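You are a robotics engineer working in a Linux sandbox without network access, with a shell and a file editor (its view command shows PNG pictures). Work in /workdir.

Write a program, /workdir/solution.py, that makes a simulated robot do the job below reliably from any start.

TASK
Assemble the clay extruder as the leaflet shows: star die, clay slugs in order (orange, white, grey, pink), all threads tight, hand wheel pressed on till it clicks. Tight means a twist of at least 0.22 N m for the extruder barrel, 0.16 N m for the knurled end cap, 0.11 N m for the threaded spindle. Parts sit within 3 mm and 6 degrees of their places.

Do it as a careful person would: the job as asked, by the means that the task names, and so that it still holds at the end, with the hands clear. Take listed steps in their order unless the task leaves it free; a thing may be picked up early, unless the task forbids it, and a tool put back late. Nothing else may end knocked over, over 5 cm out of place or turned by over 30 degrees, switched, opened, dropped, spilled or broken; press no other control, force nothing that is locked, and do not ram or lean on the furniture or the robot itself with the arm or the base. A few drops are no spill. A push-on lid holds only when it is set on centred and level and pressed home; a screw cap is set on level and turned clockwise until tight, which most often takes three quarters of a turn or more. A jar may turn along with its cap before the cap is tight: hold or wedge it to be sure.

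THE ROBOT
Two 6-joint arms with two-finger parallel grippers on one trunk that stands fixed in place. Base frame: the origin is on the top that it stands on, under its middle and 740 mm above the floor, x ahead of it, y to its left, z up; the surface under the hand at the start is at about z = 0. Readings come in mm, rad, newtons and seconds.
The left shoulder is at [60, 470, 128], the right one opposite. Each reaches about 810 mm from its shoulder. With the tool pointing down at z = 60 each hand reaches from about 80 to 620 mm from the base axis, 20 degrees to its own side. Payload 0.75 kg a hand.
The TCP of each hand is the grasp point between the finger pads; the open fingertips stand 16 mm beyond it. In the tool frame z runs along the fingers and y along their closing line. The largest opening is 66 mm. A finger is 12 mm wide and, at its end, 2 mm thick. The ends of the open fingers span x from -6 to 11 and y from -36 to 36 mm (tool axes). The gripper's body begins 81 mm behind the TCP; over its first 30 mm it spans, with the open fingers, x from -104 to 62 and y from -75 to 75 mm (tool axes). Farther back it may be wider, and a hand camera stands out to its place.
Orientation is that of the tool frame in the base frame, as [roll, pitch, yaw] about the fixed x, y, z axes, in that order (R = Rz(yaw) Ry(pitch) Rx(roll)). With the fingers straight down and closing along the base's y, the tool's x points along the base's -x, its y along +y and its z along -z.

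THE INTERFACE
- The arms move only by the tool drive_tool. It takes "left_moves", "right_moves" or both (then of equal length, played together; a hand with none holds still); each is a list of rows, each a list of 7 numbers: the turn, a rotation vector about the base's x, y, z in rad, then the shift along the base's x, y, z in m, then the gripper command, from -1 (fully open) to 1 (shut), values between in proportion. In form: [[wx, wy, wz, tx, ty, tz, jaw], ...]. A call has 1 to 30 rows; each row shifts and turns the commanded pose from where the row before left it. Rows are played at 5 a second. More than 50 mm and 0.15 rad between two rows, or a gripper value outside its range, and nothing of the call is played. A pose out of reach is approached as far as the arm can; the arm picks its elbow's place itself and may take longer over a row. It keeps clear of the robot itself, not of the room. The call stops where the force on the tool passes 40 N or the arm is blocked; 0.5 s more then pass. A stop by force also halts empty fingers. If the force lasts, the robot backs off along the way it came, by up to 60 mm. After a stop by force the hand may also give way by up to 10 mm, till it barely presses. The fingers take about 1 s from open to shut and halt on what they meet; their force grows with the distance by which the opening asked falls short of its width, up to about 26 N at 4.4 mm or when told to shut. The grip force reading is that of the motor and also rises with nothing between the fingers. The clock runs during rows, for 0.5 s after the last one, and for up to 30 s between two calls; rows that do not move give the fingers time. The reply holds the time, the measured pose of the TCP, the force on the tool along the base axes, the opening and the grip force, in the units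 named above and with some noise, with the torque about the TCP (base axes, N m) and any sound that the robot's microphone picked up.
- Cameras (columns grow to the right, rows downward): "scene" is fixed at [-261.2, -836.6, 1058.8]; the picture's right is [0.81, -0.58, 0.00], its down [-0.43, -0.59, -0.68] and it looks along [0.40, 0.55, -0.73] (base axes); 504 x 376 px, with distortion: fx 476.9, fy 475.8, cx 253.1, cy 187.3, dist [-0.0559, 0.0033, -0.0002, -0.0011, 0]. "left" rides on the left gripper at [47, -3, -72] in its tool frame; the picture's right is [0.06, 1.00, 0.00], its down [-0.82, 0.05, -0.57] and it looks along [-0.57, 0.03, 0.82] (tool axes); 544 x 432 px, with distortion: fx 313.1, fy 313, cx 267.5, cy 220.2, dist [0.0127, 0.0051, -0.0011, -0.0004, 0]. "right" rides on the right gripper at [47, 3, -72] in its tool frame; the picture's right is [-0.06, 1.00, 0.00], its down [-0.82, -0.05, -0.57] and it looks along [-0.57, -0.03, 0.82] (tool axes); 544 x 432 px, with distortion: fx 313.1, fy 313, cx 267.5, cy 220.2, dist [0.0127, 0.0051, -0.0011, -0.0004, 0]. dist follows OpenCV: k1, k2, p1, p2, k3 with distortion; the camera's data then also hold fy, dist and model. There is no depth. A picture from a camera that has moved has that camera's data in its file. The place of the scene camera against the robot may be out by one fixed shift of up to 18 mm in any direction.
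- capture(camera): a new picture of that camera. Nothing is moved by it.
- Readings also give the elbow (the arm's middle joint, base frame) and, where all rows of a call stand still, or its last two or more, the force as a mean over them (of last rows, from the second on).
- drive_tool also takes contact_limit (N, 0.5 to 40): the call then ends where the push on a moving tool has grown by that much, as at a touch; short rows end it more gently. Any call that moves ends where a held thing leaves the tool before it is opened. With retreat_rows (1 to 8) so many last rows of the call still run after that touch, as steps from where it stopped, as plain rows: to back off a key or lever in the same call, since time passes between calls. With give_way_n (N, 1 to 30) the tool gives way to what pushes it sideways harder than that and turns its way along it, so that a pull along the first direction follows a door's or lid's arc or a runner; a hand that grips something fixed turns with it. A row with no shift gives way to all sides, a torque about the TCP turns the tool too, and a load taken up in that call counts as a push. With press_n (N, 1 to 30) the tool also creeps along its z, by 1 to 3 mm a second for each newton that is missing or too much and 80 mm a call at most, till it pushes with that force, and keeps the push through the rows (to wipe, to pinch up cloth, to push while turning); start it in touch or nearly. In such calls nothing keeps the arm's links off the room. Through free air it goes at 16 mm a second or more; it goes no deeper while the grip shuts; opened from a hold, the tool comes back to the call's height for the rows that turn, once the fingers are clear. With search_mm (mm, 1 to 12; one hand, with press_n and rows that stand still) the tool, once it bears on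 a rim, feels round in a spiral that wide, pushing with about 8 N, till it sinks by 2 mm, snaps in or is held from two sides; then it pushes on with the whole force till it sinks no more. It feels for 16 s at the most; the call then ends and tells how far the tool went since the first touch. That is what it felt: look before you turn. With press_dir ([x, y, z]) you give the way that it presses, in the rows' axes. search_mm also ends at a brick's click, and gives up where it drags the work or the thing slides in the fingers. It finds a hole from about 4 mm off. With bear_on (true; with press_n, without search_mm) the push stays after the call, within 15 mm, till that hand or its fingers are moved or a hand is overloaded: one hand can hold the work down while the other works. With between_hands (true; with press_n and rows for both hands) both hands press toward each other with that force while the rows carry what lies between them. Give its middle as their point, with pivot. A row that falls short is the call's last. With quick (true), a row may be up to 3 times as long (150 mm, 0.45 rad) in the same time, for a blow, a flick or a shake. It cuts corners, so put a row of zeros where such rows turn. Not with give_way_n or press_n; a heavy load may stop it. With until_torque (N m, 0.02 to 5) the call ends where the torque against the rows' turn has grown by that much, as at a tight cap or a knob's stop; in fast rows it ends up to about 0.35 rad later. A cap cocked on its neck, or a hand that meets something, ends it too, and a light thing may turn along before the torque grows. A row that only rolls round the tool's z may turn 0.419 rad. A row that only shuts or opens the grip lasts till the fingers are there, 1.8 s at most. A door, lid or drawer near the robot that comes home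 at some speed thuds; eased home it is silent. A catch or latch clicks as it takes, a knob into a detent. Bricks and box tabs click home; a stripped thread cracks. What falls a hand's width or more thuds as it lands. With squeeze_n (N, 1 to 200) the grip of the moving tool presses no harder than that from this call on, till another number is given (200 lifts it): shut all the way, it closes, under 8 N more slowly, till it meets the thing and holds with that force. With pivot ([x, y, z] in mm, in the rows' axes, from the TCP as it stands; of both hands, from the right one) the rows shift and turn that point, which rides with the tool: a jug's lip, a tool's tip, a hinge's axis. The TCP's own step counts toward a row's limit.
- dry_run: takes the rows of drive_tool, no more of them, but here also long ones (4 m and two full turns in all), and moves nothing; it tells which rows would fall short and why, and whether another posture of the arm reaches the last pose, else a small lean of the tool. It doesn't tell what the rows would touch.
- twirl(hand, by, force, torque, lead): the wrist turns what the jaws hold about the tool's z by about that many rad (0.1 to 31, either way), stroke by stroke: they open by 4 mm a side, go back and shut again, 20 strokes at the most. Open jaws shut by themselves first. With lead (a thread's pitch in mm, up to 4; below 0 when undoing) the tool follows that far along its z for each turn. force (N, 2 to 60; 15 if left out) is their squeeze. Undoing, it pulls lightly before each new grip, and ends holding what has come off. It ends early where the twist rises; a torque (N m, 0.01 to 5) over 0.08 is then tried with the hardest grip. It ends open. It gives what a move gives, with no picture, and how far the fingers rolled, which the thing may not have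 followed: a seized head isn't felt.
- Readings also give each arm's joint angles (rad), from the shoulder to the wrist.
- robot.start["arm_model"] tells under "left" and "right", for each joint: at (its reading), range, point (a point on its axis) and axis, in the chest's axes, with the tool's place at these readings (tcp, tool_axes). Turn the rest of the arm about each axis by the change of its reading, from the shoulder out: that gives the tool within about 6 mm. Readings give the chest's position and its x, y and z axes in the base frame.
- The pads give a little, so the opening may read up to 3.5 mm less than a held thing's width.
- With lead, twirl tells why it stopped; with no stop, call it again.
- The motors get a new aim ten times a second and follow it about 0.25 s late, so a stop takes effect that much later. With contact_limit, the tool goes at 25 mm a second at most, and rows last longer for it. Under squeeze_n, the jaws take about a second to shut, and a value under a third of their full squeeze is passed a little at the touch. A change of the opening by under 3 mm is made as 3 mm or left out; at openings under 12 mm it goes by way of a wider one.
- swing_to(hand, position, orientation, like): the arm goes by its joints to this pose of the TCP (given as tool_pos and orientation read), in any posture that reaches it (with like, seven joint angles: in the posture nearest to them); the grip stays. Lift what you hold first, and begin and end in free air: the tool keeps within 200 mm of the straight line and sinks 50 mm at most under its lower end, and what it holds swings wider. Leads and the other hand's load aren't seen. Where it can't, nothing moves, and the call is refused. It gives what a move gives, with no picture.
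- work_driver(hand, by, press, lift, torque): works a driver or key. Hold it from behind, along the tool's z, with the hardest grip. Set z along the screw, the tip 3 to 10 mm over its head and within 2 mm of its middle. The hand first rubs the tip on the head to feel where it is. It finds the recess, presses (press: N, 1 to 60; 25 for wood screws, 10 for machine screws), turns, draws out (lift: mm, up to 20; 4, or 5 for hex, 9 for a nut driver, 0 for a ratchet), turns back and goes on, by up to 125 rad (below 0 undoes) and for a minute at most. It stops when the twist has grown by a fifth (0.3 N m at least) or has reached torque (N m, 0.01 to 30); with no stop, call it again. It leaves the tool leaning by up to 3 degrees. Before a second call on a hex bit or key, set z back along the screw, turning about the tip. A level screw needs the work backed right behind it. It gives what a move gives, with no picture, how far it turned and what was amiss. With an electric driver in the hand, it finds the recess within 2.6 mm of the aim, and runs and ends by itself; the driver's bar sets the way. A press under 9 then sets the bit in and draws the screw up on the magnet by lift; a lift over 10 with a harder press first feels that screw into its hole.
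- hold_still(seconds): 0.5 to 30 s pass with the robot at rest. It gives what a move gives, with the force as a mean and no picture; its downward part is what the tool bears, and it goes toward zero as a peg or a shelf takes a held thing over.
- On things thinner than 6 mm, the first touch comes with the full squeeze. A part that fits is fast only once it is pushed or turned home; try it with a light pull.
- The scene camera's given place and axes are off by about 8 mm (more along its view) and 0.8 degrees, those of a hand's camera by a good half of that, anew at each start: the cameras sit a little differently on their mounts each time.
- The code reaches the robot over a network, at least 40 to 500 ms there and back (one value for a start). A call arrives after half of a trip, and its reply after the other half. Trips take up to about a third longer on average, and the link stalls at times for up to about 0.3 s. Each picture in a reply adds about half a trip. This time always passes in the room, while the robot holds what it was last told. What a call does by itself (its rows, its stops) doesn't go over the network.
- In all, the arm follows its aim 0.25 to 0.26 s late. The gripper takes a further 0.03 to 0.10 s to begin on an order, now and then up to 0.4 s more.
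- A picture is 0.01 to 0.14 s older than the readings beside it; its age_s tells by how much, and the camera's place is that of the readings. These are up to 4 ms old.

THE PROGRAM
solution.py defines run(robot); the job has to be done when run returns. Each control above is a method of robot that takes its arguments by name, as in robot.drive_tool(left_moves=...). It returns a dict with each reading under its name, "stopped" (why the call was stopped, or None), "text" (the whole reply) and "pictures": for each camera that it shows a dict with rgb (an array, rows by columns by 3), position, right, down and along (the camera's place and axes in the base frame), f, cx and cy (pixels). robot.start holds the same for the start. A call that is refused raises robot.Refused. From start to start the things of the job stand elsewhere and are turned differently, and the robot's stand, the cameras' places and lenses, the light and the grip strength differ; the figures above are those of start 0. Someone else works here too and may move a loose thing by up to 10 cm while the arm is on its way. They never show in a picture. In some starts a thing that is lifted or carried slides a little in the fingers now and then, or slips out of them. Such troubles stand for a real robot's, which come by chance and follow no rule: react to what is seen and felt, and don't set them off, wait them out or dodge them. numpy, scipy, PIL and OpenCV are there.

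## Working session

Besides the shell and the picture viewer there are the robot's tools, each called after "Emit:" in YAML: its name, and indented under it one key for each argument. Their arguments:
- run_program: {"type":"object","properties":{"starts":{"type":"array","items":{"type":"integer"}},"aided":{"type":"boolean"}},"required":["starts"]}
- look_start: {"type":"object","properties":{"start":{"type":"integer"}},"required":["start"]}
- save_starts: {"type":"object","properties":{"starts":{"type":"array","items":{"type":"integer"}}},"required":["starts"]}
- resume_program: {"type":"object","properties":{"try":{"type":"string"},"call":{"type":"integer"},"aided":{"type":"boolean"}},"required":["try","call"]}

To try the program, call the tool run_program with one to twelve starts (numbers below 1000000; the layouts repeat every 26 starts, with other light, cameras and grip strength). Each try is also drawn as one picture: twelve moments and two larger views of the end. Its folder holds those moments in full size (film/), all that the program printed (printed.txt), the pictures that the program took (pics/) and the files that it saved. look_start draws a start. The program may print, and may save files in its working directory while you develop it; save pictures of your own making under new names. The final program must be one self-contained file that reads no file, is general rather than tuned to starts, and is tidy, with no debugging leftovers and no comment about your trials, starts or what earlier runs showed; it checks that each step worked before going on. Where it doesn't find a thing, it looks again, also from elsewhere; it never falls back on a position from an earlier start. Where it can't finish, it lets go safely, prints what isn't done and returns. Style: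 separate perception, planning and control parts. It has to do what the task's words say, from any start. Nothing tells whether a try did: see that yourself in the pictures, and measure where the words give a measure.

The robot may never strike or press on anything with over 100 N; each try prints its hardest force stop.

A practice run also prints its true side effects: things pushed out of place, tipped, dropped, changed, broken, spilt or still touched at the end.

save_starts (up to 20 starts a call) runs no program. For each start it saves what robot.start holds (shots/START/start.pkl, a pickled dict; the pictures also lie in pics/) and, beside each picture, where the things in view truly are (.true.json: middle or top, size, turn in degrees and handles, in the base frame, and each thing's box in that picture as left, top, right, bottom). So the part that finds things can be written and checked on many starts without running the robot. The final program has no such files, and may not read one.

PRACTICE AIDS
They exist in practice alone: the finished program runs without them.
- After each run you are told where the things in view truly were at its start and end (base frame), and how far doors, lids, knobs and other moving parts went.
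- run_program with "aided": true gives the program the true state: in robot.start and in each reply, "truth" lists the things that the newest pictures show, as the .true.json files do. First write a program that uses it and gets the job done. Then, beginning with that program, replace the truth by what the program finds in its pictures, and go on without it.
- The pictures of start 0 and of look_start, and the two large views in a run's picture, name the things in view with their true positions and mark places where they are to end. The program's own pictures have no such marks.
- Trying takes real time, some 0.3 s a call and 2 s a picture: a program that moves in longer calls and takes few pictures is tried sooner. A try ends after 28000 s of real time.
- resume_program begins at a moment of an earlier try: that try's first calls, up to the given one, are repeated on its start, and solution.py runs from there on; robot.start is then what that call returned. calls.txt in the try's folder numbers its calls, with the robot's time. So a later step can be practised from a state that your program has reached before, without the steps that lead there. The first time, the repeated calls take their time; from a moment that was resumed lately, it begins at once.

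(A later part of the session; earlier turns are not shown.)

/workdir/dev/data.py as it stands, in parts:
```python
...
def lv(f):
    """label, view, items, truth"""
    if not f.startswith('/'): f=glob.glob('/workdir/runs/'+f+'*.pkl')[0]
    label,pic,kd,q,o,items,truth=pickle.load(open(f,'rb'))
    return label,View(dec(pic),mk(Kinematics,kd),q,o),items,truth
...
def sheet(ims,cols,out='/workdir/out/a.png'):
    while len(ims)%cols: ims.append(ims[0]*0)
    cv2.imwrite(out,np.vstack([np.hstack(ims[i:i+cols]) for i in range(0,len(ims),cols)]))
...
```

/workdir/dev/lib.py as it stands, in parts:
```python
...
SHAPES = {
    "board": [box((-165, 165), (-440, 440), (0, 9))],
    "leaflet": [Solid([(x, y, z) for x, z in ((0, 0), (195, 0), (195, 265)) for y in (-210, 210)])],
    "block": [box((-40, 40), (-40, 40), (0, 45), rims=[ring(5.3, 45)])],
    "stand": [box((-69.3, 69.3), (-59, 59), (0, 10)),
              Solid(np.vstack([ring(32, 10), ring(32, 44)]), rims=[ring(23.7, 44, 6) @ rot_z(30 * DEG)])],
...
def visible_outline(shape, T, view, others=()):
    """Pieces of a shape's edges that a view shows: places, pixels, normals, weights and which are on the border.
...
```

```bash
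cd /workdir/dev && grep -n "TURN OVER" -A28 ../runs/045_start34/log.txt 2>/dev/null | grep -v settle | cut -c1-260 | head -70 || ls /workdir /workdir/runs
```

```text
116:TURN OVER barrel T[224, -93, 111] y-89 t179 [63, 159]
117-    fits 0.57 0.52 [-0.4 -0.5 -9. ] tilt 1.0 yaw -166.6
118-  in hand [  0.6  -0.3 -11. ] tilt 0.6 yaw -166.9 [0.01 0.01 1.  ] 0.57 opening 32.6 at [218.  -91.9 196.3] tilt 1.1 yaw -89.2 T[224, -94, 149] y-90 t179 [101, 196]
119-set down barrel as held [ 390.5 -140.1  104.2] tilt 0.6 yaw 31.9 [ 390.7 -139.5   93.2] tilt 0.0 yaw -135.0
120-    fits 0.38 0.38 [ -0.    0.  -10.1] tilt 0.9 yaw -167.0
121-  in hand [  0.1   0.  -10.2] tilt 0.9 yaw -167.0 [0.01 0.   1.  ] 0.38 opening 32.6 at [ 389.8 -139.2  138.2] tilt 1.7 yaw 32.2 T[395, -141, 92] y31 t179 [45, 140]
123-relay barrel tool [ 389.  -137.5   49.8] tilt 44.6 yaw 116.4 held [-39.4   0.  -37.4] tilt 45.0 yaw 0.0 58
124-hover barrel left [372.3 -97.9  82.9] tilt 44.3 yaw 115.9 seen [ 389.8 -140.4  104. ] tilt 0.6 yaw 113.3 moved [-0.48 -1.55 -0.18] q 0.00 T[397, -139, 57] y31 t180 [9, 104]
125-FOUND shift [-6.73  1.66 -0.  ] barrel q0.50 
126-relay barrel tool [ 388.9 -137.    49.6] tilt 45.0 yaw 120.0 held [-39.4   0.  -37.4] tilt 45.0 yaw 0.0 58
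127-hover barrel left [ 366.8 -101.5   78.9] tilt 43.8 yaw 120.2 seen [ 388.9 -139.9  104.1] tilt 0.0 yaw 121.0 moved [-0.72 -1.63  0.16] q 0.01 T[397, -139, 57] y31 t180 [9, 104]
128-FOUND shift [-6.7   1.66 -0.  ] barrel MISSING
129-FOUND shift [-6.7   1.66 -0.  ] barrel MISSING
130-FOUND shift [-6.73  1.66 -0.  ] barrel q0.54 
131-hover barrel right [ 389.7 -143.3  144.4] tilt 0.8 yaw -132.0 seen [ 389.6 -138.6    8.8] tilt 0.0 yaw 48.4 moved [ 0.29 -0.01 -0.02] q 0.57 T[397, -139, 57] y31 t180 [9, 104]
133-  gripped 32.7 23.1 held [ 0.9 -0.9 85.3] tilt 0.2 yaw -179.6 T[397, -139, 57] y31 t180 [9, 104]
134-    fits 0.40 0.39 [ 0.8 -0.2 84. ] tilt 0.1 yaw -179.8
135-  in hand [ 0.7 -0.2 85.3] tilt 0.3 yaw -180.0 [-0.  0. -1.] 0.40 opening 32.7 at [ 388.4 -140.7   46. ] tilt 1.4 yaw 48.1 T[396, -141, 95] y31 t179 [47, 143]
136-    fits 0.70 0.70 [ 0.3 -0.1 84.8] tilt 0.2 yaw -179.9
137-  in hand [ 0.3 -0.1 84.9] tilt 0.2 yaw -179.9 [ 0.  0. -1.] 0.70 opening 32.7 at [182.3 -60.9 105.6] tilt 1.3 yaw 59.9 T[188, -63, 153] y43 t179 [105, 201]
138-  aim holder [218.  -92.2  36.5] tilt 0.0 yaw 90.9 moved [ 0.27 -0.28 -0.33] 0.72 T[225, -93, 55] y30 t0 [37, 72]
139-    fits 0.67 0.67 [ 0.4 -0.2 84.8] tilt 0.2 yaw -179.9
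140-  in hand [ 0.4 -0.2 84.8] tilt 0.2 yaw -179.9 [ 0.  0. -1.] 0.67 opening 32.7 at [216.6 -91.8  80.9] tilt 0.2 yaw 60.4 T[223, -92, 129] y43 t180 [81, 176]
--
163:TURN OVER barrel T[223, -94, 111] y-91 t179 [63, 159]
164-    fits 0.54 0.52 [  1.5  -0.1 -10.7] tilt 0.3 yaw -165.8
165-  in hand [  1.6  -0.1 -10.8] tilt 0.4 yaw -165.8 [-0.01  0.    1.  ] 0.54 opening 32.6 at [216.4 -93.  193.7] tilt 1.7 yaw -89.9 T[222, -95, 146] y-91 t178 [98, 194]
166-set down barrel as held [ 389.9 -140.3  104.1] tilt 0.4 yaw 30.8 [ 391.  -139.1   93.4] tilt 0.0 yaw -135.0
167-    fits 0.39 0.39 [  1.1   0.  -10.1] tilt 0.2 yaw -165.8
168-  in hand [  1.2   0.  -10.1] tilt 0.1 yaw -165.8 [0. 0. 1.] 0.39 opening 32.6 at [ 389.3 -137.9  140.7] tilt 0.9 yaw 31.1 T[395, -139, 95] y30 t180 [47, 142]
170-relay barrel tool [ 388.9 -139.1   49.8] tilt 44.7 yaw 114.6 held [-39.4   0.  -37.4] tilt 45.0 yaw 0.0 58
171-hover barrel left [ 369.9 -103.    79.6] tilt 43.4 yaw 114.6 seen [ 389.6 -141.7  103.8] tilt 0.4 yaw 116.1 moved [ 0.18 -1.01 -0.34] q 0.00 T[397, -141, 57] y30 t180 [9, 104]
172-FOUND shift [-6.73  1.66 -0.  ] barrel q0.50 
173-relay barrel tool [ 389.5 -138.2   49.5] tilt 45.0 yaw 120.0 held [-39.4   0.  -37.4] tilt 45.0 yaw 0.0 58
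174-hover barrel left [ 367.2 -102.8   80.1] tilt 43.8 yaw 120.5 seen [ 389.7 -141.3  104. ] tilt 0.0 yaw 120.9 moved [-0.57 -1.83  0.12] q 0.02 T[397, -141, 57] y30 t180 [9, 104]
175-FOUND shift [-6.7   1.66 -0.  ] barrel MISSING
176-FOUND shift [-6.7   1.66 -0.  ] barrel MISSING
177-FOUND shift [-6.73  1.66 -0.  ] barrel q0.53 
178-hover barrel right [ 393.  -141.6  145.4] tilt 0.7 yaw -132.0 seen [ 390.4 -140.1    9.1] tilt 0.0 yaw 47.3 moved [ 0.22 -0.26 -0.13] q 0.57 T[397, -141, 57] y30 t180 [9, 104]
181-  gripped 32.6 25.7 held [ 1.3  0.8 85.2] tilt 0.1 yaw -179.9 T[398, -141, 57] y31 t180 [9, 104]
182-    fits 0.46 0.45 [-1.1 -0.3 84.6] tilt 0.3 yaw -179.6
183-  in hand [-1.1 -0.3 84.6] tilt 0.3 yaw -179.5 [ 0.  0. -1.] 0.46 opening 32.6 at [ 392.5 -141.7   47.7] tilt 1.2 yaw 47.6 T[400, -142, 97] y30 t179 [49, 145]
184-    fits 0.72 0.72 [-1.5 -0.1 84. ] tilt 0.6 yaw -179.4
185-  in hand [-1.5 -0.1 84.1] tilt 0.6 yaw -179.4 [ 0.01  0.   -1.  ] 0.72 opening 32.6 at [180.  -62.8 107.3] tilt 1.6 yaw 59.6 T[185, -65, 155] y43 t178 [107, 203]
186-  aim holder [218.1 -92.3  36.6] tilt 0.0 yaw 90.9 moved [ 0.11 -0.1  -0.28] 0.73 T[224, -93, 55] y30 t0 [37, 72]
187-    fits 0.66 0.66 [-1.6 -0.2 84. ] tilt 0.7 yaw -179.4
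188-  in hand [-1.6 -0.2 84. ] tilt 0.7 yaw -179.4 [ 0.01  0.   -1.  ] 0.66 opening 32.6 at [217.9 -91.9  78.6] tilt 0.2 yaw 60.2 T[224, -93, 126] y43 t180 [79, 174]
--
214:TURN OVER barrel T[225, -95, 111] y-90 t179 [63, 159]
215-    fits 0.58 0.58 [-2.3 -0.1 -9.8] tilt 3.3 yaw -167.3
216-  in hand [-2.2 -0.1 -9.8] tilt 3.3 yaw -167.3 [0.06 0.   1.  ] 0.58 opening 32.6 at [219.3 -97.4 194.6] tilt 2.1 yaw -89.3 T[225, -97, 147] y-91 t178 [99, 195]
217-set down barrel as held [ 392.  -138.1  104.8] tilt 3.3 yaw 32.3 [ 390.3 -139.6   95. ] tilt 0.0 yaw -135.0
218-    fits 0.37 0.43 [-2.4 -0.2 -4.8] tilt 3.6 yaw -167.3
219-  in hand [-1.7 -0.2 -6.1] tilt 3.3 yaw -167.3 [0.06 0.   1.  ] 0.37 opening 32.6 at [ 390.7 -138.2  133.6] tilt 4.3 yaw 32.4 T[395, -141, 86] y30 t176 [37, 135]
222-TROUBLE screw the barrel tight the thread of the barrel does not catch 
223-FOUND shift [-7.78  1.59 -0.  ] stand q0.85 ; block q1.05 ; cap q0.90 ; orange slug q0.50 !![-0. -0. -6.] at [ 140. -240.    8.]; pink slug q0.77 ; wheel q1.19 ; square die q0.94 ; piston q1.05 ; white slug q0.73 ; grey slug q0.69 ; barrel q0.55 ; spindle 
224-relay barrel tool [ 389.3 -140.8   49.5] tilt 45.0 yaw 120.0 held [-39.4   0.  -37.4] tilt 45.0 yaw 0.0 58
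225-hover barrel left [ 369.3 -105.    83.4] tilt 44.2 yaw 120.2 seen [ 389.6 -143.6  103.9] tilt 0.0 yaw 120.6 moved [-0.45 -1.66  0.08] q 0.00 T[397, -143, 57] y30 t180 [9, 104]
226-FOUND shift [-7.78  1.59 -0.  ] barrel q0.53 
227-relay barrel tool [ 389.6 -140.3   49.5] tilt 45.0 yaw 120.0 held [-39.4   0.  -37.4] tilt 45.0 yaw 0.0 58
228-hover barrel left [ 367.1 -106.2   84. ] tilt 43.6 yaw 120.1 seen [ 389.5 -143.5  104. ] tilt 0.0 yaw 120.9 moved [-0.86 -2.01  0.16] q 0.00 T[397, -143, 57] y30 t180 [9, 104]
229-FOUND shift [-7.78  1.61 -0.  ] barrel MISSING
230-FOUND shift [-7.78  1.61 -0.  ] barrel MISSING
231-FOUND shift [-7.78  1.59 -0.  ] barrel q0.53 
232-hover barrel right [ 389.8 -141.3  143.9] tilt 0.7 yaw -131.6 seen [ 390.3 -141.9    9. ] tilt 0.0 yaw 48.2 moved [ 0.19  0.13 -0.22] q 0.54 T[397, -143, 57] y30 t180 [9, 104]
234-  gripped 32.6 25.8 held [ 0.3  0.8 85.3] tilt 0.4 yaw -179.8 T[398, -143, 57] y31 t180 [9, 104]
235-    fits 0.43 0.43 [ 0.1  0.3 85.2] tilt 0.2 yaw -179.6
236-  in hand [ 0.1  0.2 85.2] tilt 0.2 yaw -179.6 [-0. -0. -1.] 0.43 opening 32.6 at [ 389.2 -144.4   45.6] tilt 1.3 yaw 47.4 T[397, -145, 95] y31 t179 [47, 143]
237-    fits 0.71 0.71 [-0.   0.4 84.6] tilt 0.4 yaw -179.5
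238-  in hand [-0.   0.4 84.6] tilt 0.4 yaw -179.5 [ 0.   -0.01 -1.  ] 0.71 opening 32.6 at [181.3 -61.2 109.2] tilt 1.5 yaw 60.1 T[187, -63, 156] y43 t178 [108, 205]
```

```bash
cd /workdir/dev && cat src/30_things.py src/50_find.py
```

```text
# ======================================================================================
# Models: the things (each stands on its own z = 0, with its axis along z)
# ======================================================================================

BOARD = np.array([330.0, 880.0, 9.0])
SLUGS = ("orange slug", "white slug", "grey slug", "pink slug")
SHAPES = {
    "board": [box((-165, 165), (-440, 440), (0, 9))],
    "leaflet": [Solid([(x, y, z) for x, z in ((0, 0), (195, 0), (195, 265)) for y in (-210, 210)])],
    "block": [box((-40, 40), (-40, 40), (0, 45), rims=[ring(5.3, 45)])],
    "stand": [box((-69.3, 69.3), (-59, 59), (0, 10)),
              Solid(np.vstack([ring(32, 10), ring(32, 44)]), rims=[ring(23.7, 44, 6) @ rot_z(30 * DEG)])],
    "holder": [turned([(22, 16.8), (22, 34), (21.2, 35)], rims=[(19, 35)])],
    **dict.fromkeys(("star die", "square die"), [turned([(16, 0), (17, 1), (17, 8), (16, 9)], rims=[(16, 0), (16, 9)])]),
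    "barrel": [turned([(16.55, 0), (17.1, 2.5), (17.1, 92.5), (16.55, 95)], rims=[(15.3, 0), (15.3, 95)],
                      bands=[(17.1, 10.7), (17.1, 84.3)])],
    **dict.fromkeys(SLUGS, [turned([(12.45, 0), (14.2, 4), (14.7, 8), (14.2, 12), (12.45, 16)])]),
    "piston": [turned([(13.6, 0), (14, 1.3), (14, 16.7), (13, 18)])],
    "cap": [turned([(22.3, 0), (22.3, 21.5), (21.3, 23)], rims=[(6.6, 23)])],
    "spindle": [turned([(3.5, 0), (4.8, 2), (4.8, 82)]), turned([(13, 82), (14, 83), (14, 95), (13, 96)], rims=[(13, 96)]),
                turned([(4.7, 96), (4.7, 107), (3.8, 108)], rims=[(3.8, 108)])],
    "wheel": [turned([(27, 0), (27, 13.2), (22, 17), (5, 19)])],
}
BARREL_MOUTHS = [cylinder(15.3, 0, 1)], [cylinder(15.3, 94, 95)]
BALANCE = {"barrel": 47.5, "spindle": 71.0}  # where the long parts have their centres of mass


def height_of(name):
    return max(solid.high[2] for solid in SHAPES[name])


def upended(name, T):
    """The pose of a thing in the same place with its ends swapped."""
    return T @ pose([0, 0, height_of(name)], rot_y(np.pi))


@dataclass(frozen=True)
class Part:
    """Where a part goes and how it is handled."""
    base: str  # what it goes in or on
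    seat: float  # how high its foot ends over the stand's
    width: float  # between the pads
    height: float
    tips: float  # how high the fingertips stay when it is taken from above
    squeeze: float
    side_holds: tuple  # heights on its axis at which it can be taken from the side
    either_way_up: bool = False


@dataclass(frozen=True)
class Thread:
    travel: float  # from where the part first rests to its seat
    pitch: float
    tight: float  # the twist that it must take, in N m
    firm: float  # a twist that it takes only at the very end of its thread


# In the leaflet's order.
PARTS = {
    "holder": Part("stand", 28, 44, 35, 21, 20, (25,)),
    "star die": Part("holder", 45, 34, 9, 4.5, 15, (4.5, 6.5), True),
    "barrel": Part("holder", 54, 34, 95, 70, 26, (60, 50, 70), True),
    **{name: Part("barrel", 54 + 16 * i, 27, 16, 4.5, 4, (8.5,), True) for i, name in enumerate(SLUGS)},
    "piston": Part("barrel", 118, 28, 18, 7, 15, (9,)),
    "cap": Part("barrel", 139, 44.5, 23, 7, 20, (12,)),
    "spindle": Part("cap", 137, 28, 108, 80, 26, (89, 62, 50, 36)),
    "wheel": Part("spindle", 233, 54, 19, 3, 26, (8,)),
}
THREADS = {"barrel": Thread(6.5, 2, 0.22, 0.36), "cap": Thread(6, 2, 0.16, 0.34), "spindle": Thread(20, 5, 0.11, 0.22)}
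SHAFT = 9.6  # the width of the spindle below its collar
BLOCK_FLOOR = 5.0  # how high the spindle's foot stands in the block


# ======================================================================================
# Perception: colours
# ======================================================================================

TINTS = {"stand": "green", "block": "pine", "holder": "blue", "cap": "blue", "star die": "gold", "orange slug": "orange",
         "pink slug": "pink", "wheel": "dark", "square die": "dark", "piston": "dark", "white slug": "pale",
         "grey slug": "pale", "barrel": "steel", "spindle": "steel"}  # the easiest to find come first
PALE_SLUGS = ("white slug", "grey slug")
MAP_STEP = 2.5
MAP_RANGE = (30, 700), (-560, 520)


def ramp(x, low, high):
    return np.clip((x - low) / (high - low), 0, 1)


def against_wood(view):
    """Redness, blueness and lightness of each pixel, as logarithms against the wood about it."""
    if view.colours is None:
        r, g, b = cv2.split(np.log(view.smooth + 6))
        red, blue = r - g, b - g
        warm = (red > 0.08) & (blue < -0.15) & (view.open_area > 0)
        if warm.any():
            red, blue = red - np.median(red[warm]), blue - np.median(blue[warm])
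        wood = (np.hypot(red, blue) < 0.06) * view.open_area.astype(np.float32) + 1e-4
        total, count = (cv2.GaussianBlur(cv2.resize(a, None, fx=1 / 8, fy=1 / 8, interpolation=cv2.INTER_AREA), (0, 0), 6)
                        for a in (g * wood, wood))
        view.colours = cv2.merge([red, blue, g - cv2.resize(total / count, g.shape[::-1])])
    return view.colours


def share_of(tint, colours):
    """How much some colours have of a tint, from 0 to 1."""
    red, blue, light = np.moveaxis(colours, -1, 0)
    cool, green = blue - red, ramp(-red - blue, 0.08, 0.18) * ramp(-red, 0.26, 0.36)
    neutral = ramp(cool, 0.85, 0.7) * (1 - green)
    plain = neutral * ramp(cool, 0.25, 0.42) * ramp(red, -0.04, -0.13)
    return {
        "green": lambda: green,
        "blue": lambda: ramp(cool, 0.7, 0.95) * (1 - green),
        "pink": lambda: ramp(red + blue, 0.17, 0.28) * ramp(blue, 0.2, 0.3) * ramp(cool, 0.7, 0.6),
        "orange": lambda: ramp(red + 0.4 * blue, 0.05, 0.14) * ramp(blue, 0.25, 0.17),
        "gold": lambda: np.maximum(ramp(blue, -0.1, -0.25),
                                   0.7 * ramp(light, 0.2, 0.35) * ramp(red, -0.08, -0.15) * ramp(red + blue, 0.12, 0.02)),
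        "dark": lambda: plain * ramp(light, 0.03, -0.12),
        "pale": lambda: plain * ramp(light, -0.08, 0.06),
        "steel": lambda: neutral * ramp(cool, 0.1, 0.35),
        "pine": lambda: ramp(light, 0.15, 0.35) * ramp(np.abs(blue), 0.2, 0.1),
        "shade": lambda: ramp(light, -0.2, -0.5),
        "odd": lambda: np.maximum(ramp(np.hypot(red, blue), 0.12, 0.25) * ramp(light, 0.1, -0.05),
                                  ramp(np.hypot(red, blue), 0.3, 0.4)),
    }[tint]()


def looks(name, T):
    """The shape and the tint by which a thing is known. An upright barrel mirrors the table, but for its mouth."""
    if name == "barrel" and on_end(T):
        return BARREL_MOUTHS[int(T[2, 2] > 0)], "shade"
    return SHAPES[name], TINTS[name]


def silhouette(shape, T, view):
    mask = np.zeros(view.open_area.shape, np.uint8)
    for solid in shape:
        corners = apply(T, solid.corners)
        if ((corners - view.eye) @ view.camera[:3, 2]).min() < 15:
            corners = np.vstack([corners, apply(T, solid.edges[:, :3])])
            corners = corners[(corners - view.eye) @ view.camera[:3, 2] > 15]
        if len(corners) > 2:
            cv2.fillConvexPoly(mask, cv2.convexHull(np.round(view.project(corners, distorted=False)).astype(np.int32)), 1)
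    return mask


def unexplained(scene, view, ignore=()):
    """The pixels that show neither the robot nor any of the things that have been found."""
    covered = sum(silhouette(shape, T, view) for shape, T in scene.bodies(ignore))
    return view.open_area * (cv2.dilate(covered, np.ones((5, 5))) == 0)


def tint_contrast(name, T, views):
    """How much more of its tint there is within a thing's outline than in a band about it."""
    (shape, tint), sums = looks(name, T), np.zeros((2, 2))
    for view in views:
        mask = silhouette(shape, T, view)
        for row, area in zip(sums, (cv2.erode(mask, np.ones((3, 3))), cv2.dilate(mask, np.ones((15, 15))) - mask)):
            values = share_of(tint, against_wood(view)[(area & view.open_area) > 0])
            row += values.sum(), len(values)
    inside, outside = sums[:, 0] / np.maximum(sums[:, 1], 1)
    return inside - 0.7 * outside


def exposures(views):
    """How bright each picture is against the others (as a logarithm), from the wood that they share."""
    grid = ground_grid((100, 520), (-440, 440), 8.0, BOARD[2]).reshape(-1, 3)
    logs = np.full((len(views), len(grid)), np.nan)
    for row, view in zip(logs, views):
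        uv = view.project(grid)
        green, off_wood = sample(view.smooth, uv)[:, 1], np.hypot(*sample(against_wood(view), uv).T[:2])
        good = view.shows(uv) & (green < 240) & (off_wood < 0.15) & (np.linalg.norm(grid - view.eye, axis=1) < 450)
        row[good] = np.log(green[good] + 6)
    each, rows = np.eye(len(views)), [np.r_[np.ones(len(views)), 0]]
    for i, j in itertools.combinations(range(len(views)), 2):
        steps = (logs[i] - logs[j])[np.isfinite(logs[i] - logs[j])]
        if len(steps) > 30:
            rows.append(np.sqrt(len(steps)) * np.r_[each[i] - each[j], np.median(steps)])
    return dict(zip(views, np.linalg.lstsq(np.array(rows)[:, :-1], np.array(rows)[:, -1], rcond=None)[0]))


def slug_top(T):
    return apply(T, 8 * UP) + np.vstack([ring(radius, 8, 12) for radius in (3, 6)])


def lightness(T, exposure):
    """How light a slug's upper side is, against the wood about it and in itself."""
    clear, burnt = [], []
    for view in best_views(list(exposure), "white slug", T, 8):
        uv = view.project(slug_top(T))
        if view.shows(uv).all():
            green = np.median(sample(view.smooth, uv)[:, 1])
            value = np.median(sample(against_wood(view), uv)[:, 2]) + 2 * (np.log(green + 6) - exposure[view])
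            (clear if green < 246 else burnt).append(value)
    return np.median(clear) if clear else max(burnt, default=0.0) + 0.3


def tint_from_above(views, masks, tint, z):
    """A map of the table with a tint's mean over all views at one height, and the views' weight."""
    grid = ground_grid(*MAP_RANGE, MAP_STEP, z)
    total, weights = np.zeros((2, *grid.shape[:2]), np.float32)
    for view, mask in zip(views, masks):
        uv = view.project(grid).astype(np.float32)
        weight = cv2.remap(mask, uv, None, cv2.INTER_NEAREST) * ramp(np.linalg.norm(grid - view.eye, axis=-1), 600, 250)
        seen = weight > 0
        total[seen] += weight[seen] * share_of(tint, cv2.remap(against_wood(view), uv, None, cv2.INTER_LINEAR)[seen])
        weights += weight
    return grid, total / (weights + 0.05), weights


# ======================================================================================
# Perception: finding the things
# ======================================================================================


def about_middle(name, middle, R):
    return pose(middle, R) @ pose([0, 0, -height_of(name) / 2])


def resting(name, point, R, level):
    """The pose of a thing that is turned by R and touches a level, with its middle over a point."""
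    T = about_middle(name, [*point[:2], 0], R)
    lowest = min(apply(T, solid.corners)[:, 2].min() for solid in SHAPES[name])
    return shifted(T, (level - min(lowest, T[2, 3])) * UP)


def lying(yaw, name=None):
    return rot_z(yaw * DEG) @ rot_y((83.5 if name == "spindle" else 90) * DEG)


def laid(scene, name, T):
    """How a long part comes to rest on the board, the table or both, where a pose has it lie."""
    along, slopes = np.linspace(0, height_of(name), 55), np.linspace(-0.4, 0.4, 81)
    floors = np.array([scene.level(apply(T, at * UP), name) + max(
        solid.high[0] for solid in SHAPES[name] if solid.low[2] <= at <= solid.high[2]) for at in along])
    heights = (floors - slopes[:, None] * (along - BALANCE[name])).max(1)
    R = turn_onto(T[:3, 2], unit(T[:3, 2] * [1, 1, 0]) + slopes[heights.argmin()] * UP) @ T[:3, :3]
    return pose([*apply(T, BALANCE[name] * UP)[:2], heights.min()], R) @ pose(-BALANCE[name] * UP)


def outlines_from_above(name):
    """Sets of orientations in which a thing may rest and looks alike from above, each with the height to look at."""
    if name == "barrel":
        return [([lying(yaw) for yaw in range(0, 180, 6)], 26), ([np.eye(3)], 102)]
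    if name == "spindle":
        return [([lying(yaw, name) for yaw in range(0, 360, 5)], 18)]
    turns = [rot_z(yaw * DEG) for yaw in range(0, {"stand": 180, "block": 90}.get(name, 1), 10)]
    return [(turns, {"block": 50, "holder": 36, "star die": 14, "square die": 16}.get(name, 23))]


def footprint(name, R):
    """A filter that answers to a thing's outline from above, with nothing like it about."""
    outlines = [apply(about_middle(name, [0, 0, 0], R), solid.corners)[:, :2] / MAP_STEP for solid in SHAPES[name]]
    half = int(max(np.abs(o).max() for o in outlines)) + 7
    mask = np.zeros((2 * half + 1,) * 2, np.uint8)
    for outline in outlines:
        cv2.fillConvexPoly(mask, cv2.convexHull(np.round(outline[:, ::-1] + half).astype(np.int32)), 1)
    band = cv2.dilate(mask, np.ones((11, 11))) - cv2.dilate(mask, np.ones((3, 3)))
    return (mask / mask.sum() - band / band.sum()).astype(np.float32)


def within_reach(points):
    """Which points of the table lie where a hand can get to."""
    x, y = points[..., 0], np.abs(points[..., 1])
    return (np.hypot(x - 60, y - 470) < 720) & (np.hypot(x, y) > 85) & (x < 645) & (y < 525) & ((x > 180) | (y < 345))


def guesses(scene, name, map_of):
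    """Rough poses where the maps of the table show something like a thing."""
    for turns, height in outlines_from_above(name):
        grid, votes, _ = map_of(looks(name, pose(R=turns[0]))[1], height)
        answers = np.array([cv2.filter2D(votes, -1, footprint(name, R)) for R in turns])
        best = answers.max(0) * within_reach(grid)
        peaks = np.argwhere((best == cv2.dilate(best, np.ones((13, 13)))) & (best > max(0.12, 0.35 * best.max())))
        for row, col in sorted(peaks, key=lambda p: -best[tuple(p)])[:6]:
            point = grid[row, col].astype(float)
            yield resting(name, point, turns[answers[:, row, col].argmax()], scene.level(point, name))
    if name == "spindle" and "block" in scene.poses:
        yield pose(apply(scene.poses["block"], BLOCK_FLOOR * UP))


def attitudes(scene, name, T, slack):
    """The ways in which a thing may rest near a guess: a pose, how far off it may be, and how likely it is."""
    middle, width = apply(T, [0, 0, height_of(name) / 2]), 2 * max(solid.high[0] for solid in SHAPES[name])
    level = scene.level(middle, name)
    if name not in PARTS:
        yield T, (slack, slack, 0.5, 0, 0, 1.3 * slack * (name != "square die")), 1.0
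    elif name in BALANCE and on_end(T):
        yield T, (slack, slack, 0.5, 0, 0, 0), 1.0
    elif name in BALANCE:
        yield laid(scene, name, T), (2.2 * slack, slack, 0.7, 0, 0.7, 4), 1.0
        yield T, (2.2 * slack, slack, 0.6 * slack, 0, 0.8 * slack, 4), 0.8
        if "stand" in scene.poses and scene.inside("stand", middle) > -40:
            yield shifted(T, 9 * UP), (2.2 * slack, slack, 0.8 * slack, 0, slack, 4), 0.8
    else:
        yield resting(name, middle, np.eye(3), level), (slack, slack, 0.5, 0, 0, 0), 1.0
        for under in ("board", "stand"):
            if under in scene.poses and abs(scene.inside(under, middle)) < width / 2 + 3:
                low = scene.poses[under][2, 3]
                other = low if level > low + 3 else low + SHAPES[under][0].high[2]
                yield resting(name, middle, np.eye(3), other), (slack, slack, 0.5, 0, 0, 0), 1.0
                for slope in (20, 31, 42):
                    R = turn_onto(np.array([1.0, 0, 0]), scene.way_off(under, middle)) @ rot_y(slope * DEG)
                    yield resting(name, middle, R, low), (slack, slack, 0.7, 1.5, 5, 0), 0.96
        for yaw in range(0, 180, 30) if name in (*SLUGS, "piston", "cap", "holder") else ():
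            yield resting(name, middle, lying(yaw), level), (slack, slack, 1, 0, 0, 15), 0.85 if name in SLUGS else 0.7


def best_views(views, name, T, count=5):
    """The views that show most of a thing from nearest by."""
    points = apply(T, np.vstack([solid.corners for solid in SHAPES[name]]))

    def merit(view):
        return view.shows(view.project(points)).mean() / np.linalg.norm(points.mean(0) - view.eye)
    return sorted((v for v in views if merit(v) > 0), key=merit, reverse=True)[:count]


def refine(scene, name, guess, views, slack, known=False):
    """Fits a thing that rests within slack mm of a guess, whose tilt may be known: its pose and how well it fits."""
    middle = apply(guess, [0, 0, height_of(name) / 2])
    views, fits = best_views(views, name, guess), []
    others = [(SHAPES[n], T) for n, T in scene.poses.items()
              if n not in (name, "board") and np.linalg.norm(T[:2, 3] - middle[:2]) < 130]
    ways = list(attitudes(scene, name, guess, slack))
    if known:
        ways = [(guess, (*ways[0][1][:3], 0, 0, 4), 1.0)] + [(T, spread, 0.8 * likely) for T, spread, likely in ways]
    for T, spread, likely in ways:
        about = pose(apply(T, [0, 0, height_of(name) / 2]), rot_z(math.atan2(T[1, 2], T[0, 2])))
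        T, support = fit_shape(SHAPES[name], T, views, spread, others, about, TINTS[name])
        fits.append((support * likely, len(fits), T))
    support, _, T = max(fits)
    return T, support * float(ramp(tint_contrast(name, T, views), 0.0, 0.45))


def find_board(specks, views):
    """The board's pose, roughly from the heights of the table's specks, then from its edges."""
    high = specks[:, 2] > BOARD[2] / 2
    centres = ground_grid((250, 450), (-150, 150), 4.0, 0.0).reshape(-1, 3).astype(float)
    wrong = (np.all(np.abs(specks[:, :2] - centres[:, None, :2]) < BOARD[:2] / 2, axis=2) != high).sum(1)
    return fit_shape(SHAPES["board"], pose(centres[wrong <= wrong.min() + 2].mean(0)), views, (10, 16, 0, 0, 0, 2))[0]


def find_leaflet(views):
    """The leaflet's pose, from the wide pale face behind the board; None if it isn't seen."""
    grid, votes, _ = tint_from_above(views, [view.open_area for view in views], "pale", 3.0)
    width, depth = int(420 / MAP_STEP), int(25 / MAP_STEP)
    step = np.full((2 * depth + 1, width + 2 * depth + 1), -1.0, np.float32)
    step[depth:, depth:-depth] = 1
    answer = cv2.filter2D(votes, -1, step / (width * depth))
    row, col = np.unravel_index(answer.argmax(), answer.shape)
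    if answer[row, col] < 0.2:
        return None
    return fit_shape(SHAPES["leaflet"], pose([*grid[row, col, :2], 0]), views, (6, 10, 0, 0, 0, 3))[0]


def find_group(scene, views, names, also_on=(), least=0.33):
    """Finds things of one tint, the best fits first, where nothing else is known to be."""
    masks = [unexplained(scene, view, also_on) for view in views]
    map_of = cache(partial(tint_from_above, views, masks))
    fits = [(name, *refine(scene, name, T, views, 5)) for name in names for T in guesses(scene, name, map_of)]
    scene.fits = getattr(scene, 'fits', []) + fits  #DEV
    for name, T, quality in sorted(fits, key=lambda fit: -fit[2]):
        middle = apply(T, [0, 0, height_of(name) / 2])
        ruled_out = any(n == name and np.linalg.norm(middle - place) < 15 for n, place in scene.ruled_out)
        if quality > least and name not in scene.poses and not ruled_out and scene.gaps(np.r_[middle, 0][None])[0] > 3:
            scene.poses[name] = T
            scene.quality[name] = quality  #DEV


def find_things(scene, views, names):
    """Looks for these things in the views and enters those that it finds in the scene."""
    if "stand" in names and scene.assembled:
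        bare = Scene()
        bare.poses["board"] = scene.poses["board"]
        find_group(bare, views, ["stand"])
        scene.move("stand", bare.poses.get("stand", scene.poses["stand"]))
        names = [name for name in names if name != "stand"]
    before = {name: scene.remove(name) for name in names if name in scene.poses}
    for _, group in itertools.groupby((n for n in TINTS if n in names), key=lambda n: (TINTS[n], n == "spindle")):
        find_group(scene, views, list(group))
    for name in names:
        if name in PARTS and name not in scene.poses and name != "spindle":  # the stand's label looks like the spindle
            find_group(scene, views, [name], also_on=["stand"], least=0.45)
    for name in scene.ends_known & set(before) & set(scene.poses):
        if before[name][:3, 2] @ scene.poses[name][:3, 2] < 0:
            scene.poses[name] = upended(name, scene.poses[name])
    if set(PALE_SLUGS) <= set(names):  # they can be told apart only side by side
        found = [scene.poses.pop(name) for name in PALE_SLUGS if name in scene.poses]
        if len(found) == 2:
            scene.lights = [lightness(T, exposures(views)) / 3 for T in found]  #DEV
            scene.poses.update(zip(PALE_SLUGS, sorted(found, key=partial(lightness, exposure=exposures(views)), reverse=True)))


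def find_clutter(scene, views):
    """Points on whatever else stands on the table."""
    grid, votes, weights = tint_from_above(views, [unexplained(scene, view) for view in views], "odd", 30.0)
    solid = cv2.morphologyEx(((votes > 0.75) & (weights > 0.5)).astype(np.uint8), cv2.MORPH_OPEN, np.ones((7, 7)))
    points = grid[::4, ::4][solid[::4, ::4] > 0].astype(float)
    points = np.array([p for p in points if scene.gaps(np.r_[p, 0][None])[0] > 15]).reshape(-1, 3)
    return np.vstack([points + [0, 0, rise] for rise in (-15, 10, 35)])
```

```bash
cd /workdir/dev && for s in 27 30 31 37 33; do echo == $s; grep -n "TURN OVER" -A22 ../runs/045_start$s/log.txt | grep -E "TURN|set down|relay|hover|FOUND" | cut -c1-230 | head -8; done; cat src/45_fit.py src/55_measure.py
```

```text
== 27
164:TURN OVER barrel T[283, -104, 111] y-141 t180 [63, 158]
167-set down barrel as held [ 112.2 -178.4   95.8] tilt 3.2 yaw 71.7 [ 111.2 -178.4   86. ] tilt 0.0 yaw -105.0
172-relay barrel tool [ 110.6 -174.8   38. ] tilt 37.7 yaw -106.9 held [ 37.4   0.  -44.1] tilt 35.0 yaw 0.0 58
173-hover barrel right [ 124.9 -140.9   82.5] tilt 37.3 yaw -106.7 seen [ 110.1 -180.2   95.7] tilt 3.2 yaw -110.6 moved [-1.39 -2.28 -0.12] q 0.49 T[115, -179, 48] y30 t180 [0, 95] old
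178-set down barrel lying [ 120.2 -133.5   17.1] tilt 90.0 yaw -168.1 [ 132.6 -189.6   21.4] tilt 54.8 yaw 107.2
183-relay barrel tool [ 134.3 -197.1   19.5] tilt 35.1 yaw 100.2 held [52.1  0.  39.4] tilt 55.0 yaw 180.0 58
184-hover barrel right [ 143.2 -225.8   66.8] tilt 35.1 yaw 100.7 seen [ 124.  -132.4   17.3] tilt 90.0 yaw -169.6 moved [3.29 0.83 0.17] q 0.32 T[140, -179, 17] y-167 t90 [-6, 41]
== 30
140:TURN OVER barrel T[272, -115, 111] y-56 t180 [63, 158]
143-set down barrel as held [ 410.9 -199.5  104.3] tilt 1.2 yaw 64.3 [ 411.  -199.2   93.3] tilt 0.0 yaw -135.0
147-relay barrel tool [ 410.8 -195.6   46.6] tilt 35.9 yaw -103.1 held [ 37.4   0.  -44.1] tilt 35.0 yaw 0.0 58
148-hover barrel right [ 419.3 -162.8   93.9] tilt 35.0 yaw -103.0 seen [ 410.4 -199.9  104.4] tilt 1.2 yaw -103.5 moved [-0.16  0.24  0.02] q 0.56 T[412, -208, 57] y72 t180 [9, 104]
153-set down barrel lying [ 451.5 -443.2   26.1] tilt 90.0 yaw -119.2 [ 400.9 -414.6   30.7] tilt 54.8 yaw -30.6
157-relay barrel tool [ 395.5 -412.5   35.8] tilt 36.6 yaw 143.0 held [-46.1   0.   44.4] tilt 55.0 yaw 180.0 58
158-hover barrel right [ 366.1 -405.3   83.2] tilt 36.9 yaw 142.6 seen [ 452.7 -437.4   25.8] tilt 90.0 yaw -119.3 moved [ 0.94  4.23 -0.34] q 0.67 T[410, -422, 26] y60 t90 [4, 48]
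== 31
136:TURN OVER barrel T[332, -146, 111] y-168 t180 [63, 158]
139-set down barrel as held [131.  -18.7  95.5] tilt 2.0 yaw 75.9 [130.4 -19.8  84.1] tilt 0.0 yaw -105.0
143-relay barrel tool [133.3 -16.6  37.7] tilt 36.9 yaw -140.4 held [ 37.4   0.  -44.1] tilt 35.0 yaw 0.0 58
144-hover barrel right [159.4   6.3  86.6] tilt 36.1 yaw -140.9 seen [128.5 -20.2  95.1] tilt 2.0 yaw -140.2 moved [-1.92 -1.71 -0.45] q 0.38 T[129, -21, 48] y0 t180 [0, 95]
149-set down barrel lying [ 105.3 -199.4   17.1] tilt 90.0 yaw 31.3 [ 134.4 -247.    22.2] tilt 54.1 yaw 119.1
153-relay barrel tool [ 136.  -251.7   22.9] tilt 35.0 yaw -58.2 held [-46.1   0.   39.4] tilt 55.0 yaw 180.0 58
154-hover barrel right [ 152.3 -278.8   69.8] tilt 35.2 yaw -57.1 seen [  99.1 -201.5   17.1] tilt 90.0 yaw -150.5 moved [-5.53 -1.54  0.01] q 0.45 T[122, -244, 17] y-151 t90 [-4, 38]
155-relay barrel tool [ 128.8 -254.2   22.9] tilt 35.0 yaw -60.0 held [-46.1   0.   39.4] tilt 55.0 yaw 180.0 58
== 37
140:TURN OVER barrel T[300, -157, 111] y119 t179 [63, 158]
143-set down barrel as held [ 110.4 -158.2   95.6] tilt 2.2 yaw 3.4 [ 109.9 -159.9   85.9] tilt 0.0 yaw -105.0
147-relay barrel tool [ 109.4 -155.6   37.8] tilt 37.2 yaw -104.7 held [ 37.4   0.  -44.1] tilt 35.0 yaw 0.0 58
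148-hover barrel right [ 119.4 -118.7   84.4] tilt 36.5 yaw -104.7 seen [ 108.9 -161.3   96. ] tilt 2.2 yaw -102.5 moved [ 0.43 -2.66  0.43] q 0.53 T[108, -165, 48] y-75 t180 [0, 95]
153-set down barrel lying [131.9 -97.8  17.1] tilt 90.0 yaw -27.4 [ 104.3 -149.2   22.7] tilt 54.8 yaw 58.1
157-relay barrel tool [ 102.1 -155.9   19.5] tilt 35.0 yaw 63.7 held [52.1  0.  39.4] tilt 55.0 yaw 180.0 58
158-hover barrel right [  87.3 -182.9   65.8] tilt 35.1 yaw 63.1 seen [127.5 -93.3  17.1] tilt 90.0 yaw -23.4 moved [-4.83  4.7   0.06] q 0.34 T[108, -142, 17] y151 t90 [-4, 39]
== 33
163:TURN OVER barrel T[299, -156, 111] y119 t180 [63, 158]
166-set down barrel as held [ 150.4 -218.7   95.4] tilt 1.6 yaw 75.0 [ 150.1 -219.6   85.4] tilt 0.0 yaw -105.0
170-relay barrel tool [ 152.1 -215.4   37.7] tilt 36.6 yaw -104.9 held [ 37.4   0.  -44.1] tilt 35.0 yaw 0.0 58
171-hover barrel right [ 159.7 -179.6   81.7] tilt 36.1 yaw -104.8 seen [ 150.6 -220.1   96.1] tilt 1.6 yaw -103.8 moved [-0.54 -1.14  0.68] q 0.57 T[143, -222, 48] y-75 t180 [0, 95]
177-set down barrel lying [ 105.5 -199.3   17.1] tilt 90.0 yaw 31.0 [ 135.1 -249.3   21.6] tilt 53.9 yaw 119.3
181-relay barrel tool [ 136.8 -251.5   22.9] tilt 35.0 yaw -58.3 held [-46.1   0.   39.4] tilt 55.0 yaw 180.0 58
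182-hover barrel right [ 152.8 -279.1   70.4] tilt 35.0 yaw -57.7 seen [ 102.  -201.4   16.8] tilt 90.0 yaw -149.2 moved [-3.8  -1.74 -0.25] q 0.52 T[120, -243, 17] y-149 t90 [-5, 39]
240:TURN OVER barrel T[299, -156, 111] y43 t180 [63, 158]


# ======================================================================================
# Perception: fitting a shape to edges
# ======================================================================================


def visible_outline(shape, T, view, others=()):
    """Pieces of a shape's edges that a view shows: places, pixels, normals, weights and which are on the border.

    others are (shape, pose) pairs that may stand in the way. On the border the normals point outwards.
    """
    eye, pieces = apply(inverse(T), view.eye), []
    for solid in shape:
        own = solid.outline(eye)
        for other in shape:
            if other is not solid:
                own = own[~other.hides(own[:, :3], eye)]
        pieces.append(own)
    points, extents, outwards = (vectors @ T[:3, :3].T for vectors in np.split(np.vstack(pieces), 3, axis=1))
    points = points + T[:3, 3]
    uv = view.project(points)
    clear = view.shows(uv) & ((points - view.eye) @ view.camera[:3, 2] > 20)
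    for other, place in others:
        back = inverse(place)
        for solid in other:
            clear[clear] = ~solid.hides(apply(back, points[clear]), apply(back, view.eye))
    points, uv, extents, outwards = points[clear], uv[clear], extents[clear], outwards[clear]
    along = view.project(points + extents / 2) - view.project(points - extents / 2)
    normals = unit(along[:, ::-1] * [1, -1])
    normals[((view.project(points + outwards) - uv) * normals).sum(1) < 0] *= -1
    return points, uv, normals, np.minimum(np.linalg.norm(along, axis=1) / 3, 1.5), outwards.any(1)


def edges_across(view, uv, normal, reach, tint, border):
    """The four clearest edges on each line through a pixel: their offsets and strengths (0 to about 1).

    On the border of a thing of some tint, those count most that have the tint on their inner side.
    """
    steps = np.arange(-int(reach) - 1, int(reach) + 2.0)
    pixels = uv[:, None] + steps[:, None] * normal[:, None]
    du, dv = (sample(slope, pixels) for slope in view.slopes)
    nu, nv = normal.T[:, :, None, None]
    across, along = np.linalg.norm(du * nu + dv * nv, axis=-1), np.linalg.norm(dv * nu - du * nv, axis=-1)
    power = np.maximum(across ** 2 - 3 * along ** 2, 0)
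    strength = power / (power + (0.035 * (sample(view.smooth, pixels).mean(-1) + 30)) ** 2) * view.shows(pixels)
    if tint:
        shares = share_of(tint, sample(against_wood(view), pixels))
        falls = cv2.filter2D(shares, -1, np.array([[1, 1, 1, 0, -1, -1, -1]]) / 3, borderType=cv2.BORDER_REPLICATE)
        strength *= 1 + np.clip(3 * falls, -0.9, 0.5) * border[:, None]
    before, at, after = across[:, :-2], across[:, 1:-1], across[:, 2:]
    strength = strength[:, 1:-1] * (at > before) * (at >= after) * (0.5 + 0.5 * at / (at.max(1, keepdims=True) + 1e-6))
    best = np.argsort(-strength, axis=1)[:, :4]
    return [np.take_along_axis(a, best, 1) for a in (steps[1:-1] + peak_offset(before, at, after), strength)]


def edge_evidence(shape, T, views, others, reach, pivot, tint):
    """For each visible piece of edge: pixels moved per change of pose, nearby edges and a weight."""
    found = []
    for view in views:
        points, uv, normal, weight, border = visible_outline(shape, T, view, others)
        if len(points) > 5:
            slopes = np.stack([((view.project(points + 0.1 * axis) - uv) * normal).sum(1) * 10 for axis in np.eye(3)], 1)
            pixels = min(4 + reach * np.linalg.norm(slopes, axis=1).max(), 40)
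            edges = edges_across(view, uv, normal, pixels, tint, border)
            found.append((np.c_[slopes, np.cross(points - pivot, slopes)], *edges, weight))
    return [np.concatenate(column) for column in zip(*found)]


def fit_shape(shape, T, views, spread, others=(), about=None, tint=None):
    """Moves a shape from a guessed pose onto the edges in some views.

    spread tells how far off the guess may be: three shifts (mm) and three turns (degrees),
    along the axes of the pose about. Returns the pose and the share of its outline that lies on edges.
    """
    about = pose(T[:3, 3]) if about is None else about
    scale = np.kron(np.eye(2), about[:3, :3]) * (np.array(spread, float) * [1, 1, 1, DEG, DEG, DEG])
    guess, x = T, np.zeros(6)
    for reach, widths in ((1.5 * max(spread[:3]), (2.0, 1.4)), (0.5, (1.4, 1.0, 0.8)), (0.0, (0.8, 0.7, 0.7))):
        evidence = edge_evidence(shape, T, views, others, reach, about[:3, 3] + scale[:3] @ x, tint)
        if not evidence:
            return T, 0.0
        J, offsets, strengths, weights = evidence
        J, step = J @ scale, np.zeros(6)

        def support(moves, width):
            misses = offsets - moves[..., None]
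            return misses, strengths * np.exp(-0.5 * (misses / width) ** 2)

        if reach > 0.5:
            pixels = np.sqrt(weights @ J ** 2 / weights.sum())
            counts = np.minimum(np.ceil(1.5 * pixels / 1.8) * (pixels > 1), 12)
            while np.prod(2 * counts + 1) > 3000:
                counts[counts.argmax()] -= 1
            grid = np.array(list(itertools.product(*(np.linspace(-1.5, 1.5, 2 * int(n) + 1) * (n > 0) for n in counts))))
            some = slice(None, None, len(J) // 250 + 1)
            near = strengths[some] * np.exp(-0.125 * (offsets[some] - (grid @ J[some].T)[..., None]) ** 2)
            step = grid[(near.max(-1) @ weights[some] * np.exp(-0.02 * (grid ** 2).sum(1))).argmax()]
        for width in widths * 2:
            misses, votes = support(J @ step, width)
            rows, best = np.arange(len(J)), votes.argmax(1)
            trust = 0.3 * weights * votes[rows, best]
            step = step + np.linalg.solve(J.T @ (trust[:, None] * J) + np.eye(6), J.T @ (trust * misses[rows, best]) - x - step)
        x = x + step
        change = scale @ x
        T = pose(about[:3, 3] + change[:3], rot_vec(change[3:])) @ shifted(guess, -about[:3, 3])
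    return T, float(support(J @ step, 1.0)[1].max(1) @ weights / (weights.sum() + 5))
# ======================================================================================
# Perception: measuring from close by
# ======================================================================================


def turn_to_corners(T, views):
    """The holder's pose with its x axis on a corner of the hexagon, whose tips shine beside the tube."""
    shine = np.zeros(60)
    for view in views:
        points = apply(T, ring(22.6, 16, 360))
        uv = view.project(points)
        facing = (unit(view.eye - points) * unit(points - apply(T, [0, 0, 16]))).sum(1) > 0.05
        white = sample(view.smooth, uv).min(1)
        peaks = (white - np.maximum(np.roll(white, 12), np.roll(white, -12))) * facing * view.shows(uv)
        shine += np.maximum(peaks, 0).reshape(6, 60).sum(0)
    shine = sum(np.roll(shine, k) * (5 - abs(k)) for k in range(-4, 5))
    L('  shine', shine.max(), np.median(shine), shine.argmax())  #DEV
    return T @ pose(R=rot_z(shine.argmax() * DEG))


def fit_mounted(scene, name, view, spread, others=()):
    """Fits the stand, the block or a part of the extruder about its known pose."""
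    others = [*others, *((SHAPES[n], scene.poses[n]) for n in ("stand", *scene.assembled) if n != name)]
    return fit_shape(SHAPES[name], scene.poses[name], [view], spread, others)


def height_in_tube(scene, name, view):
    """How far above its seat a part lies in its tube, by the size of the dark gap about it; None if it isn't seen.

    A slug's own face is in shade, but the wall next to it mirrors its colour.
    """
    logs, radius = np.log(view.smooth.max(2) + 10), SHAPES[name][0].high[0]
    offsets = np.array(list(itertools.product(*[np.arange(-3, 3.1, 0.5)] * 2, np.arange(-24, 20.1))))
    faces = apply(scene.seat(name), height_of(name) * UP) + offsets[:, None]
    lit, gap = (sample(logs, view.project(faces + ring(radius + step, 0, 24)))
                for step in ((0.1, -1.4) if name in SLUGS else (-2.0, -0.3)))
    clarity = np.tanh(1.5 * (lit - gap)).mean(1)
    L('  in tube', name, offsets[clarity.argmax()], '%.2f' % clarity.max())  #DEV
    return offsets[clarity.argmax(), 2] if clarity.max() > 0.55 else None


def shade_in_hand(T, view):
    """How light a held slug is against the table, as a logarithm."""
    return float(np.median(sample(against_wood(view), view.project(slug_top(T)))[:, 2]))


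def fit_held(name, held, view):
    """A held part's pose in the tool frame and how well it fits; it may have slid since it was last seen."""
    pads = view.tool @ pose([PAD_X, 0, 8])
    near, far = (fit_shape(SHAPES[name], view.tool @ held, [view], spread, about=pads)
                 for spread in ((2, 0.5, 1, 2, 2, 2), (4, 0.5, 5, 2, 10, 2)))
    L('    fits %.2f %.2f' % (near[1], far[1]), P(inverse(view.tool) @ far[0]))  #DEV
    T, support = far if far[1] > near[1] + 0.08 else near
    return inverse(view.tool) @ T, support
```

```bash
cd /workdir/dev && ls ../runs/045_start34 | grep hover_barrel | head; cat a2.py; cat a6.py
```

```text
v002_hover_barrel.pkl
v019_hover_barrel.pkl
v029_hover_barrel.pkl
v031_hover_barrel.pkl
v035_hover_barrel.pkl
v045_hover_barrel.pkl
v047_hover_barrel.pkl
v051_hover_barrel.pkl
v062_hover_barrel.pkl
v064_hover_barrel.pkl
from data import *
ims=[]
for f in sorted(glob.glob('/workdir/runs/'+sys.argv[1]+'/v*%s*.pkl'%(sys.argv[2] if sys.argv[2:] else ''))):
    l,v,items,t=lv(f)
    ims.append(crop(v,apply(items[0][1],[0,0,20]),50,260,text=os.path.basename(f)[:-4]))
sheet(ims,5)
from data import *
ims=[]
for f in sys.argv[2:]:
    l,v,items,t=lv(sys.argv[1]+'/'+f); n,T=items[0]
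    uv=visible_outline(SHAPES[n],T,v)[1]; c=apply(T,[0,0,height_of(n)/2]); half=max(30,height_of(n)*.7)
    ims+=[crop(v,c,half,300,text=f+l),crop(v,c,half,300,draw=uv)]
sheet(ims,4)
```

```bash
cd /workdir/dev && cat data.py | head -60; cat > b1.py <<'EOF'
from data import *
ims=[]
for f in sys.argv[1:]:
    l,v,items,t=lv(f); n,T=items[0]
    im=np.clip(v.smooth,0,255).astype(np.uint8).copy()
    for n,T in items:
        for u in visible_outline(SHAPES[n],T,v)[1]: cv2.circle(im,(int(round(u[0])),int(round(u[1]))),0,(255,0,0),-1)
    cv2.putText(im,f+' '+l,(5,15),0,.45,(255,255,0),1)
    ims.append(im)
sheet(ims,2)
EOF
python3 b1.py 045_start34/v029 045_start34/v031 $(ls ../runs/045_start30 | grep hover_barrel | sed -n '3,4p' | cut -c1-4 | sed 's#^#045_start30/#')
```

```text
import sys,os,pickle,time,glob; sys.path.insert(0,'/workdir/dev')
from lib import *
np.set_printoptions(precision=2,suppress=True,linewidth=200)
def mk(c,d): o=c.__new__(c); o.__dict__.update(d); return o
def dec(pic):
    pic=dict(pic)
    if pic['rgb'].ndim<3: pic['rgb']=cv2.imdecode(pic['rgb'],1)
    return pic
def lv(f):
    """label, view, items, truth"""
    if not f.startswith('/'): f=glob.glob('/workdir/runs/'+f+'*.pkl')[0]
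    label,pic,kd,q,o,items,truth=pickle.load(open(f,'rb'))
    return label,View(dec(pic),mk(Kinematics,kd),q,o),items,truth
def lw(f):
    """views, kins, scene, truth; a first survey gets calibrated (cached)"""
    if not f.startswith('/'): f=glob.glob('/workdir/runs/'+f+'*.pkl')[0]
    start,out,kd,sd,truth=pickle.load(open(f,'rb')); kins={s:mk(Kinematics,d) for s,d in kd.items()}
    views=[View(dec(p),kins[s],q,o) for s,p,q,o in out]; sc=Scene(); sc.__dict__.update(sd)
    if f.endswith('survey.pkl'):
        c=f[:-4]+'.cal'
        if not os.path.exists(c):
            pts=calibrate(views); pickle.dump(({s:(k.offsets,k.mount) for s,k in kins.items()},pts),open(c,'wb'))
        cal,pts=pickle.load(open(c,'rb'))
        for s,k in kins.items(): k.offsets,k.mount=cal[s]
        for v in views: v.place()
        sc.specks=pts
    return views,kins,sc,truth
def crop(v,c,half=40,size=300,draw=None,text=None):
    uv=v.project(np.array(c,float)); s=size/2/(half*v.focal[0]/np.linalg.norm(v.eye-c))
    M=np.array([[-s,0,size/2+s*uv[0]],[0,-s,size/2+s*uv[1]]])
    im=cv2.warpAffine(v.rgb[...,::-1],M,(size,size),flags=cv2.INTER_CUBIC)
    if draw is not None:
        for p in draw: cv2.circle(im,tuple(np.round((M@[*p,1])*16).astype(int)),12,(0,0,255),-1,cv2.LINE_AA,4)
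    if text: cv2.putText(im,text,(3,13),0,0.45,(0,255,255),1)
    return im
def sheet(ims,cols,out='/workdir/out/a.png'):
    while len(ims)%cols: ims.append(ims[0]*0)
    cv2.imwrite(out,np.vstack([np.hstack(ims[i:i+cols]) for i in range(0,len(ims),cols)]))
def name_of(label): return label.split('_',1)[1].replace('_',' ')
def lck(path):
    n,d,truth=pickle.load(open('/workdir/runs/'+path+'.ck','rb'))
    sc=Scene(); sc.__dict__.update(d['scene']); kins={s:mk(Kinematics,a['kin']) for s,a in d['arms'].items()}
    return sc,kins,truth
```

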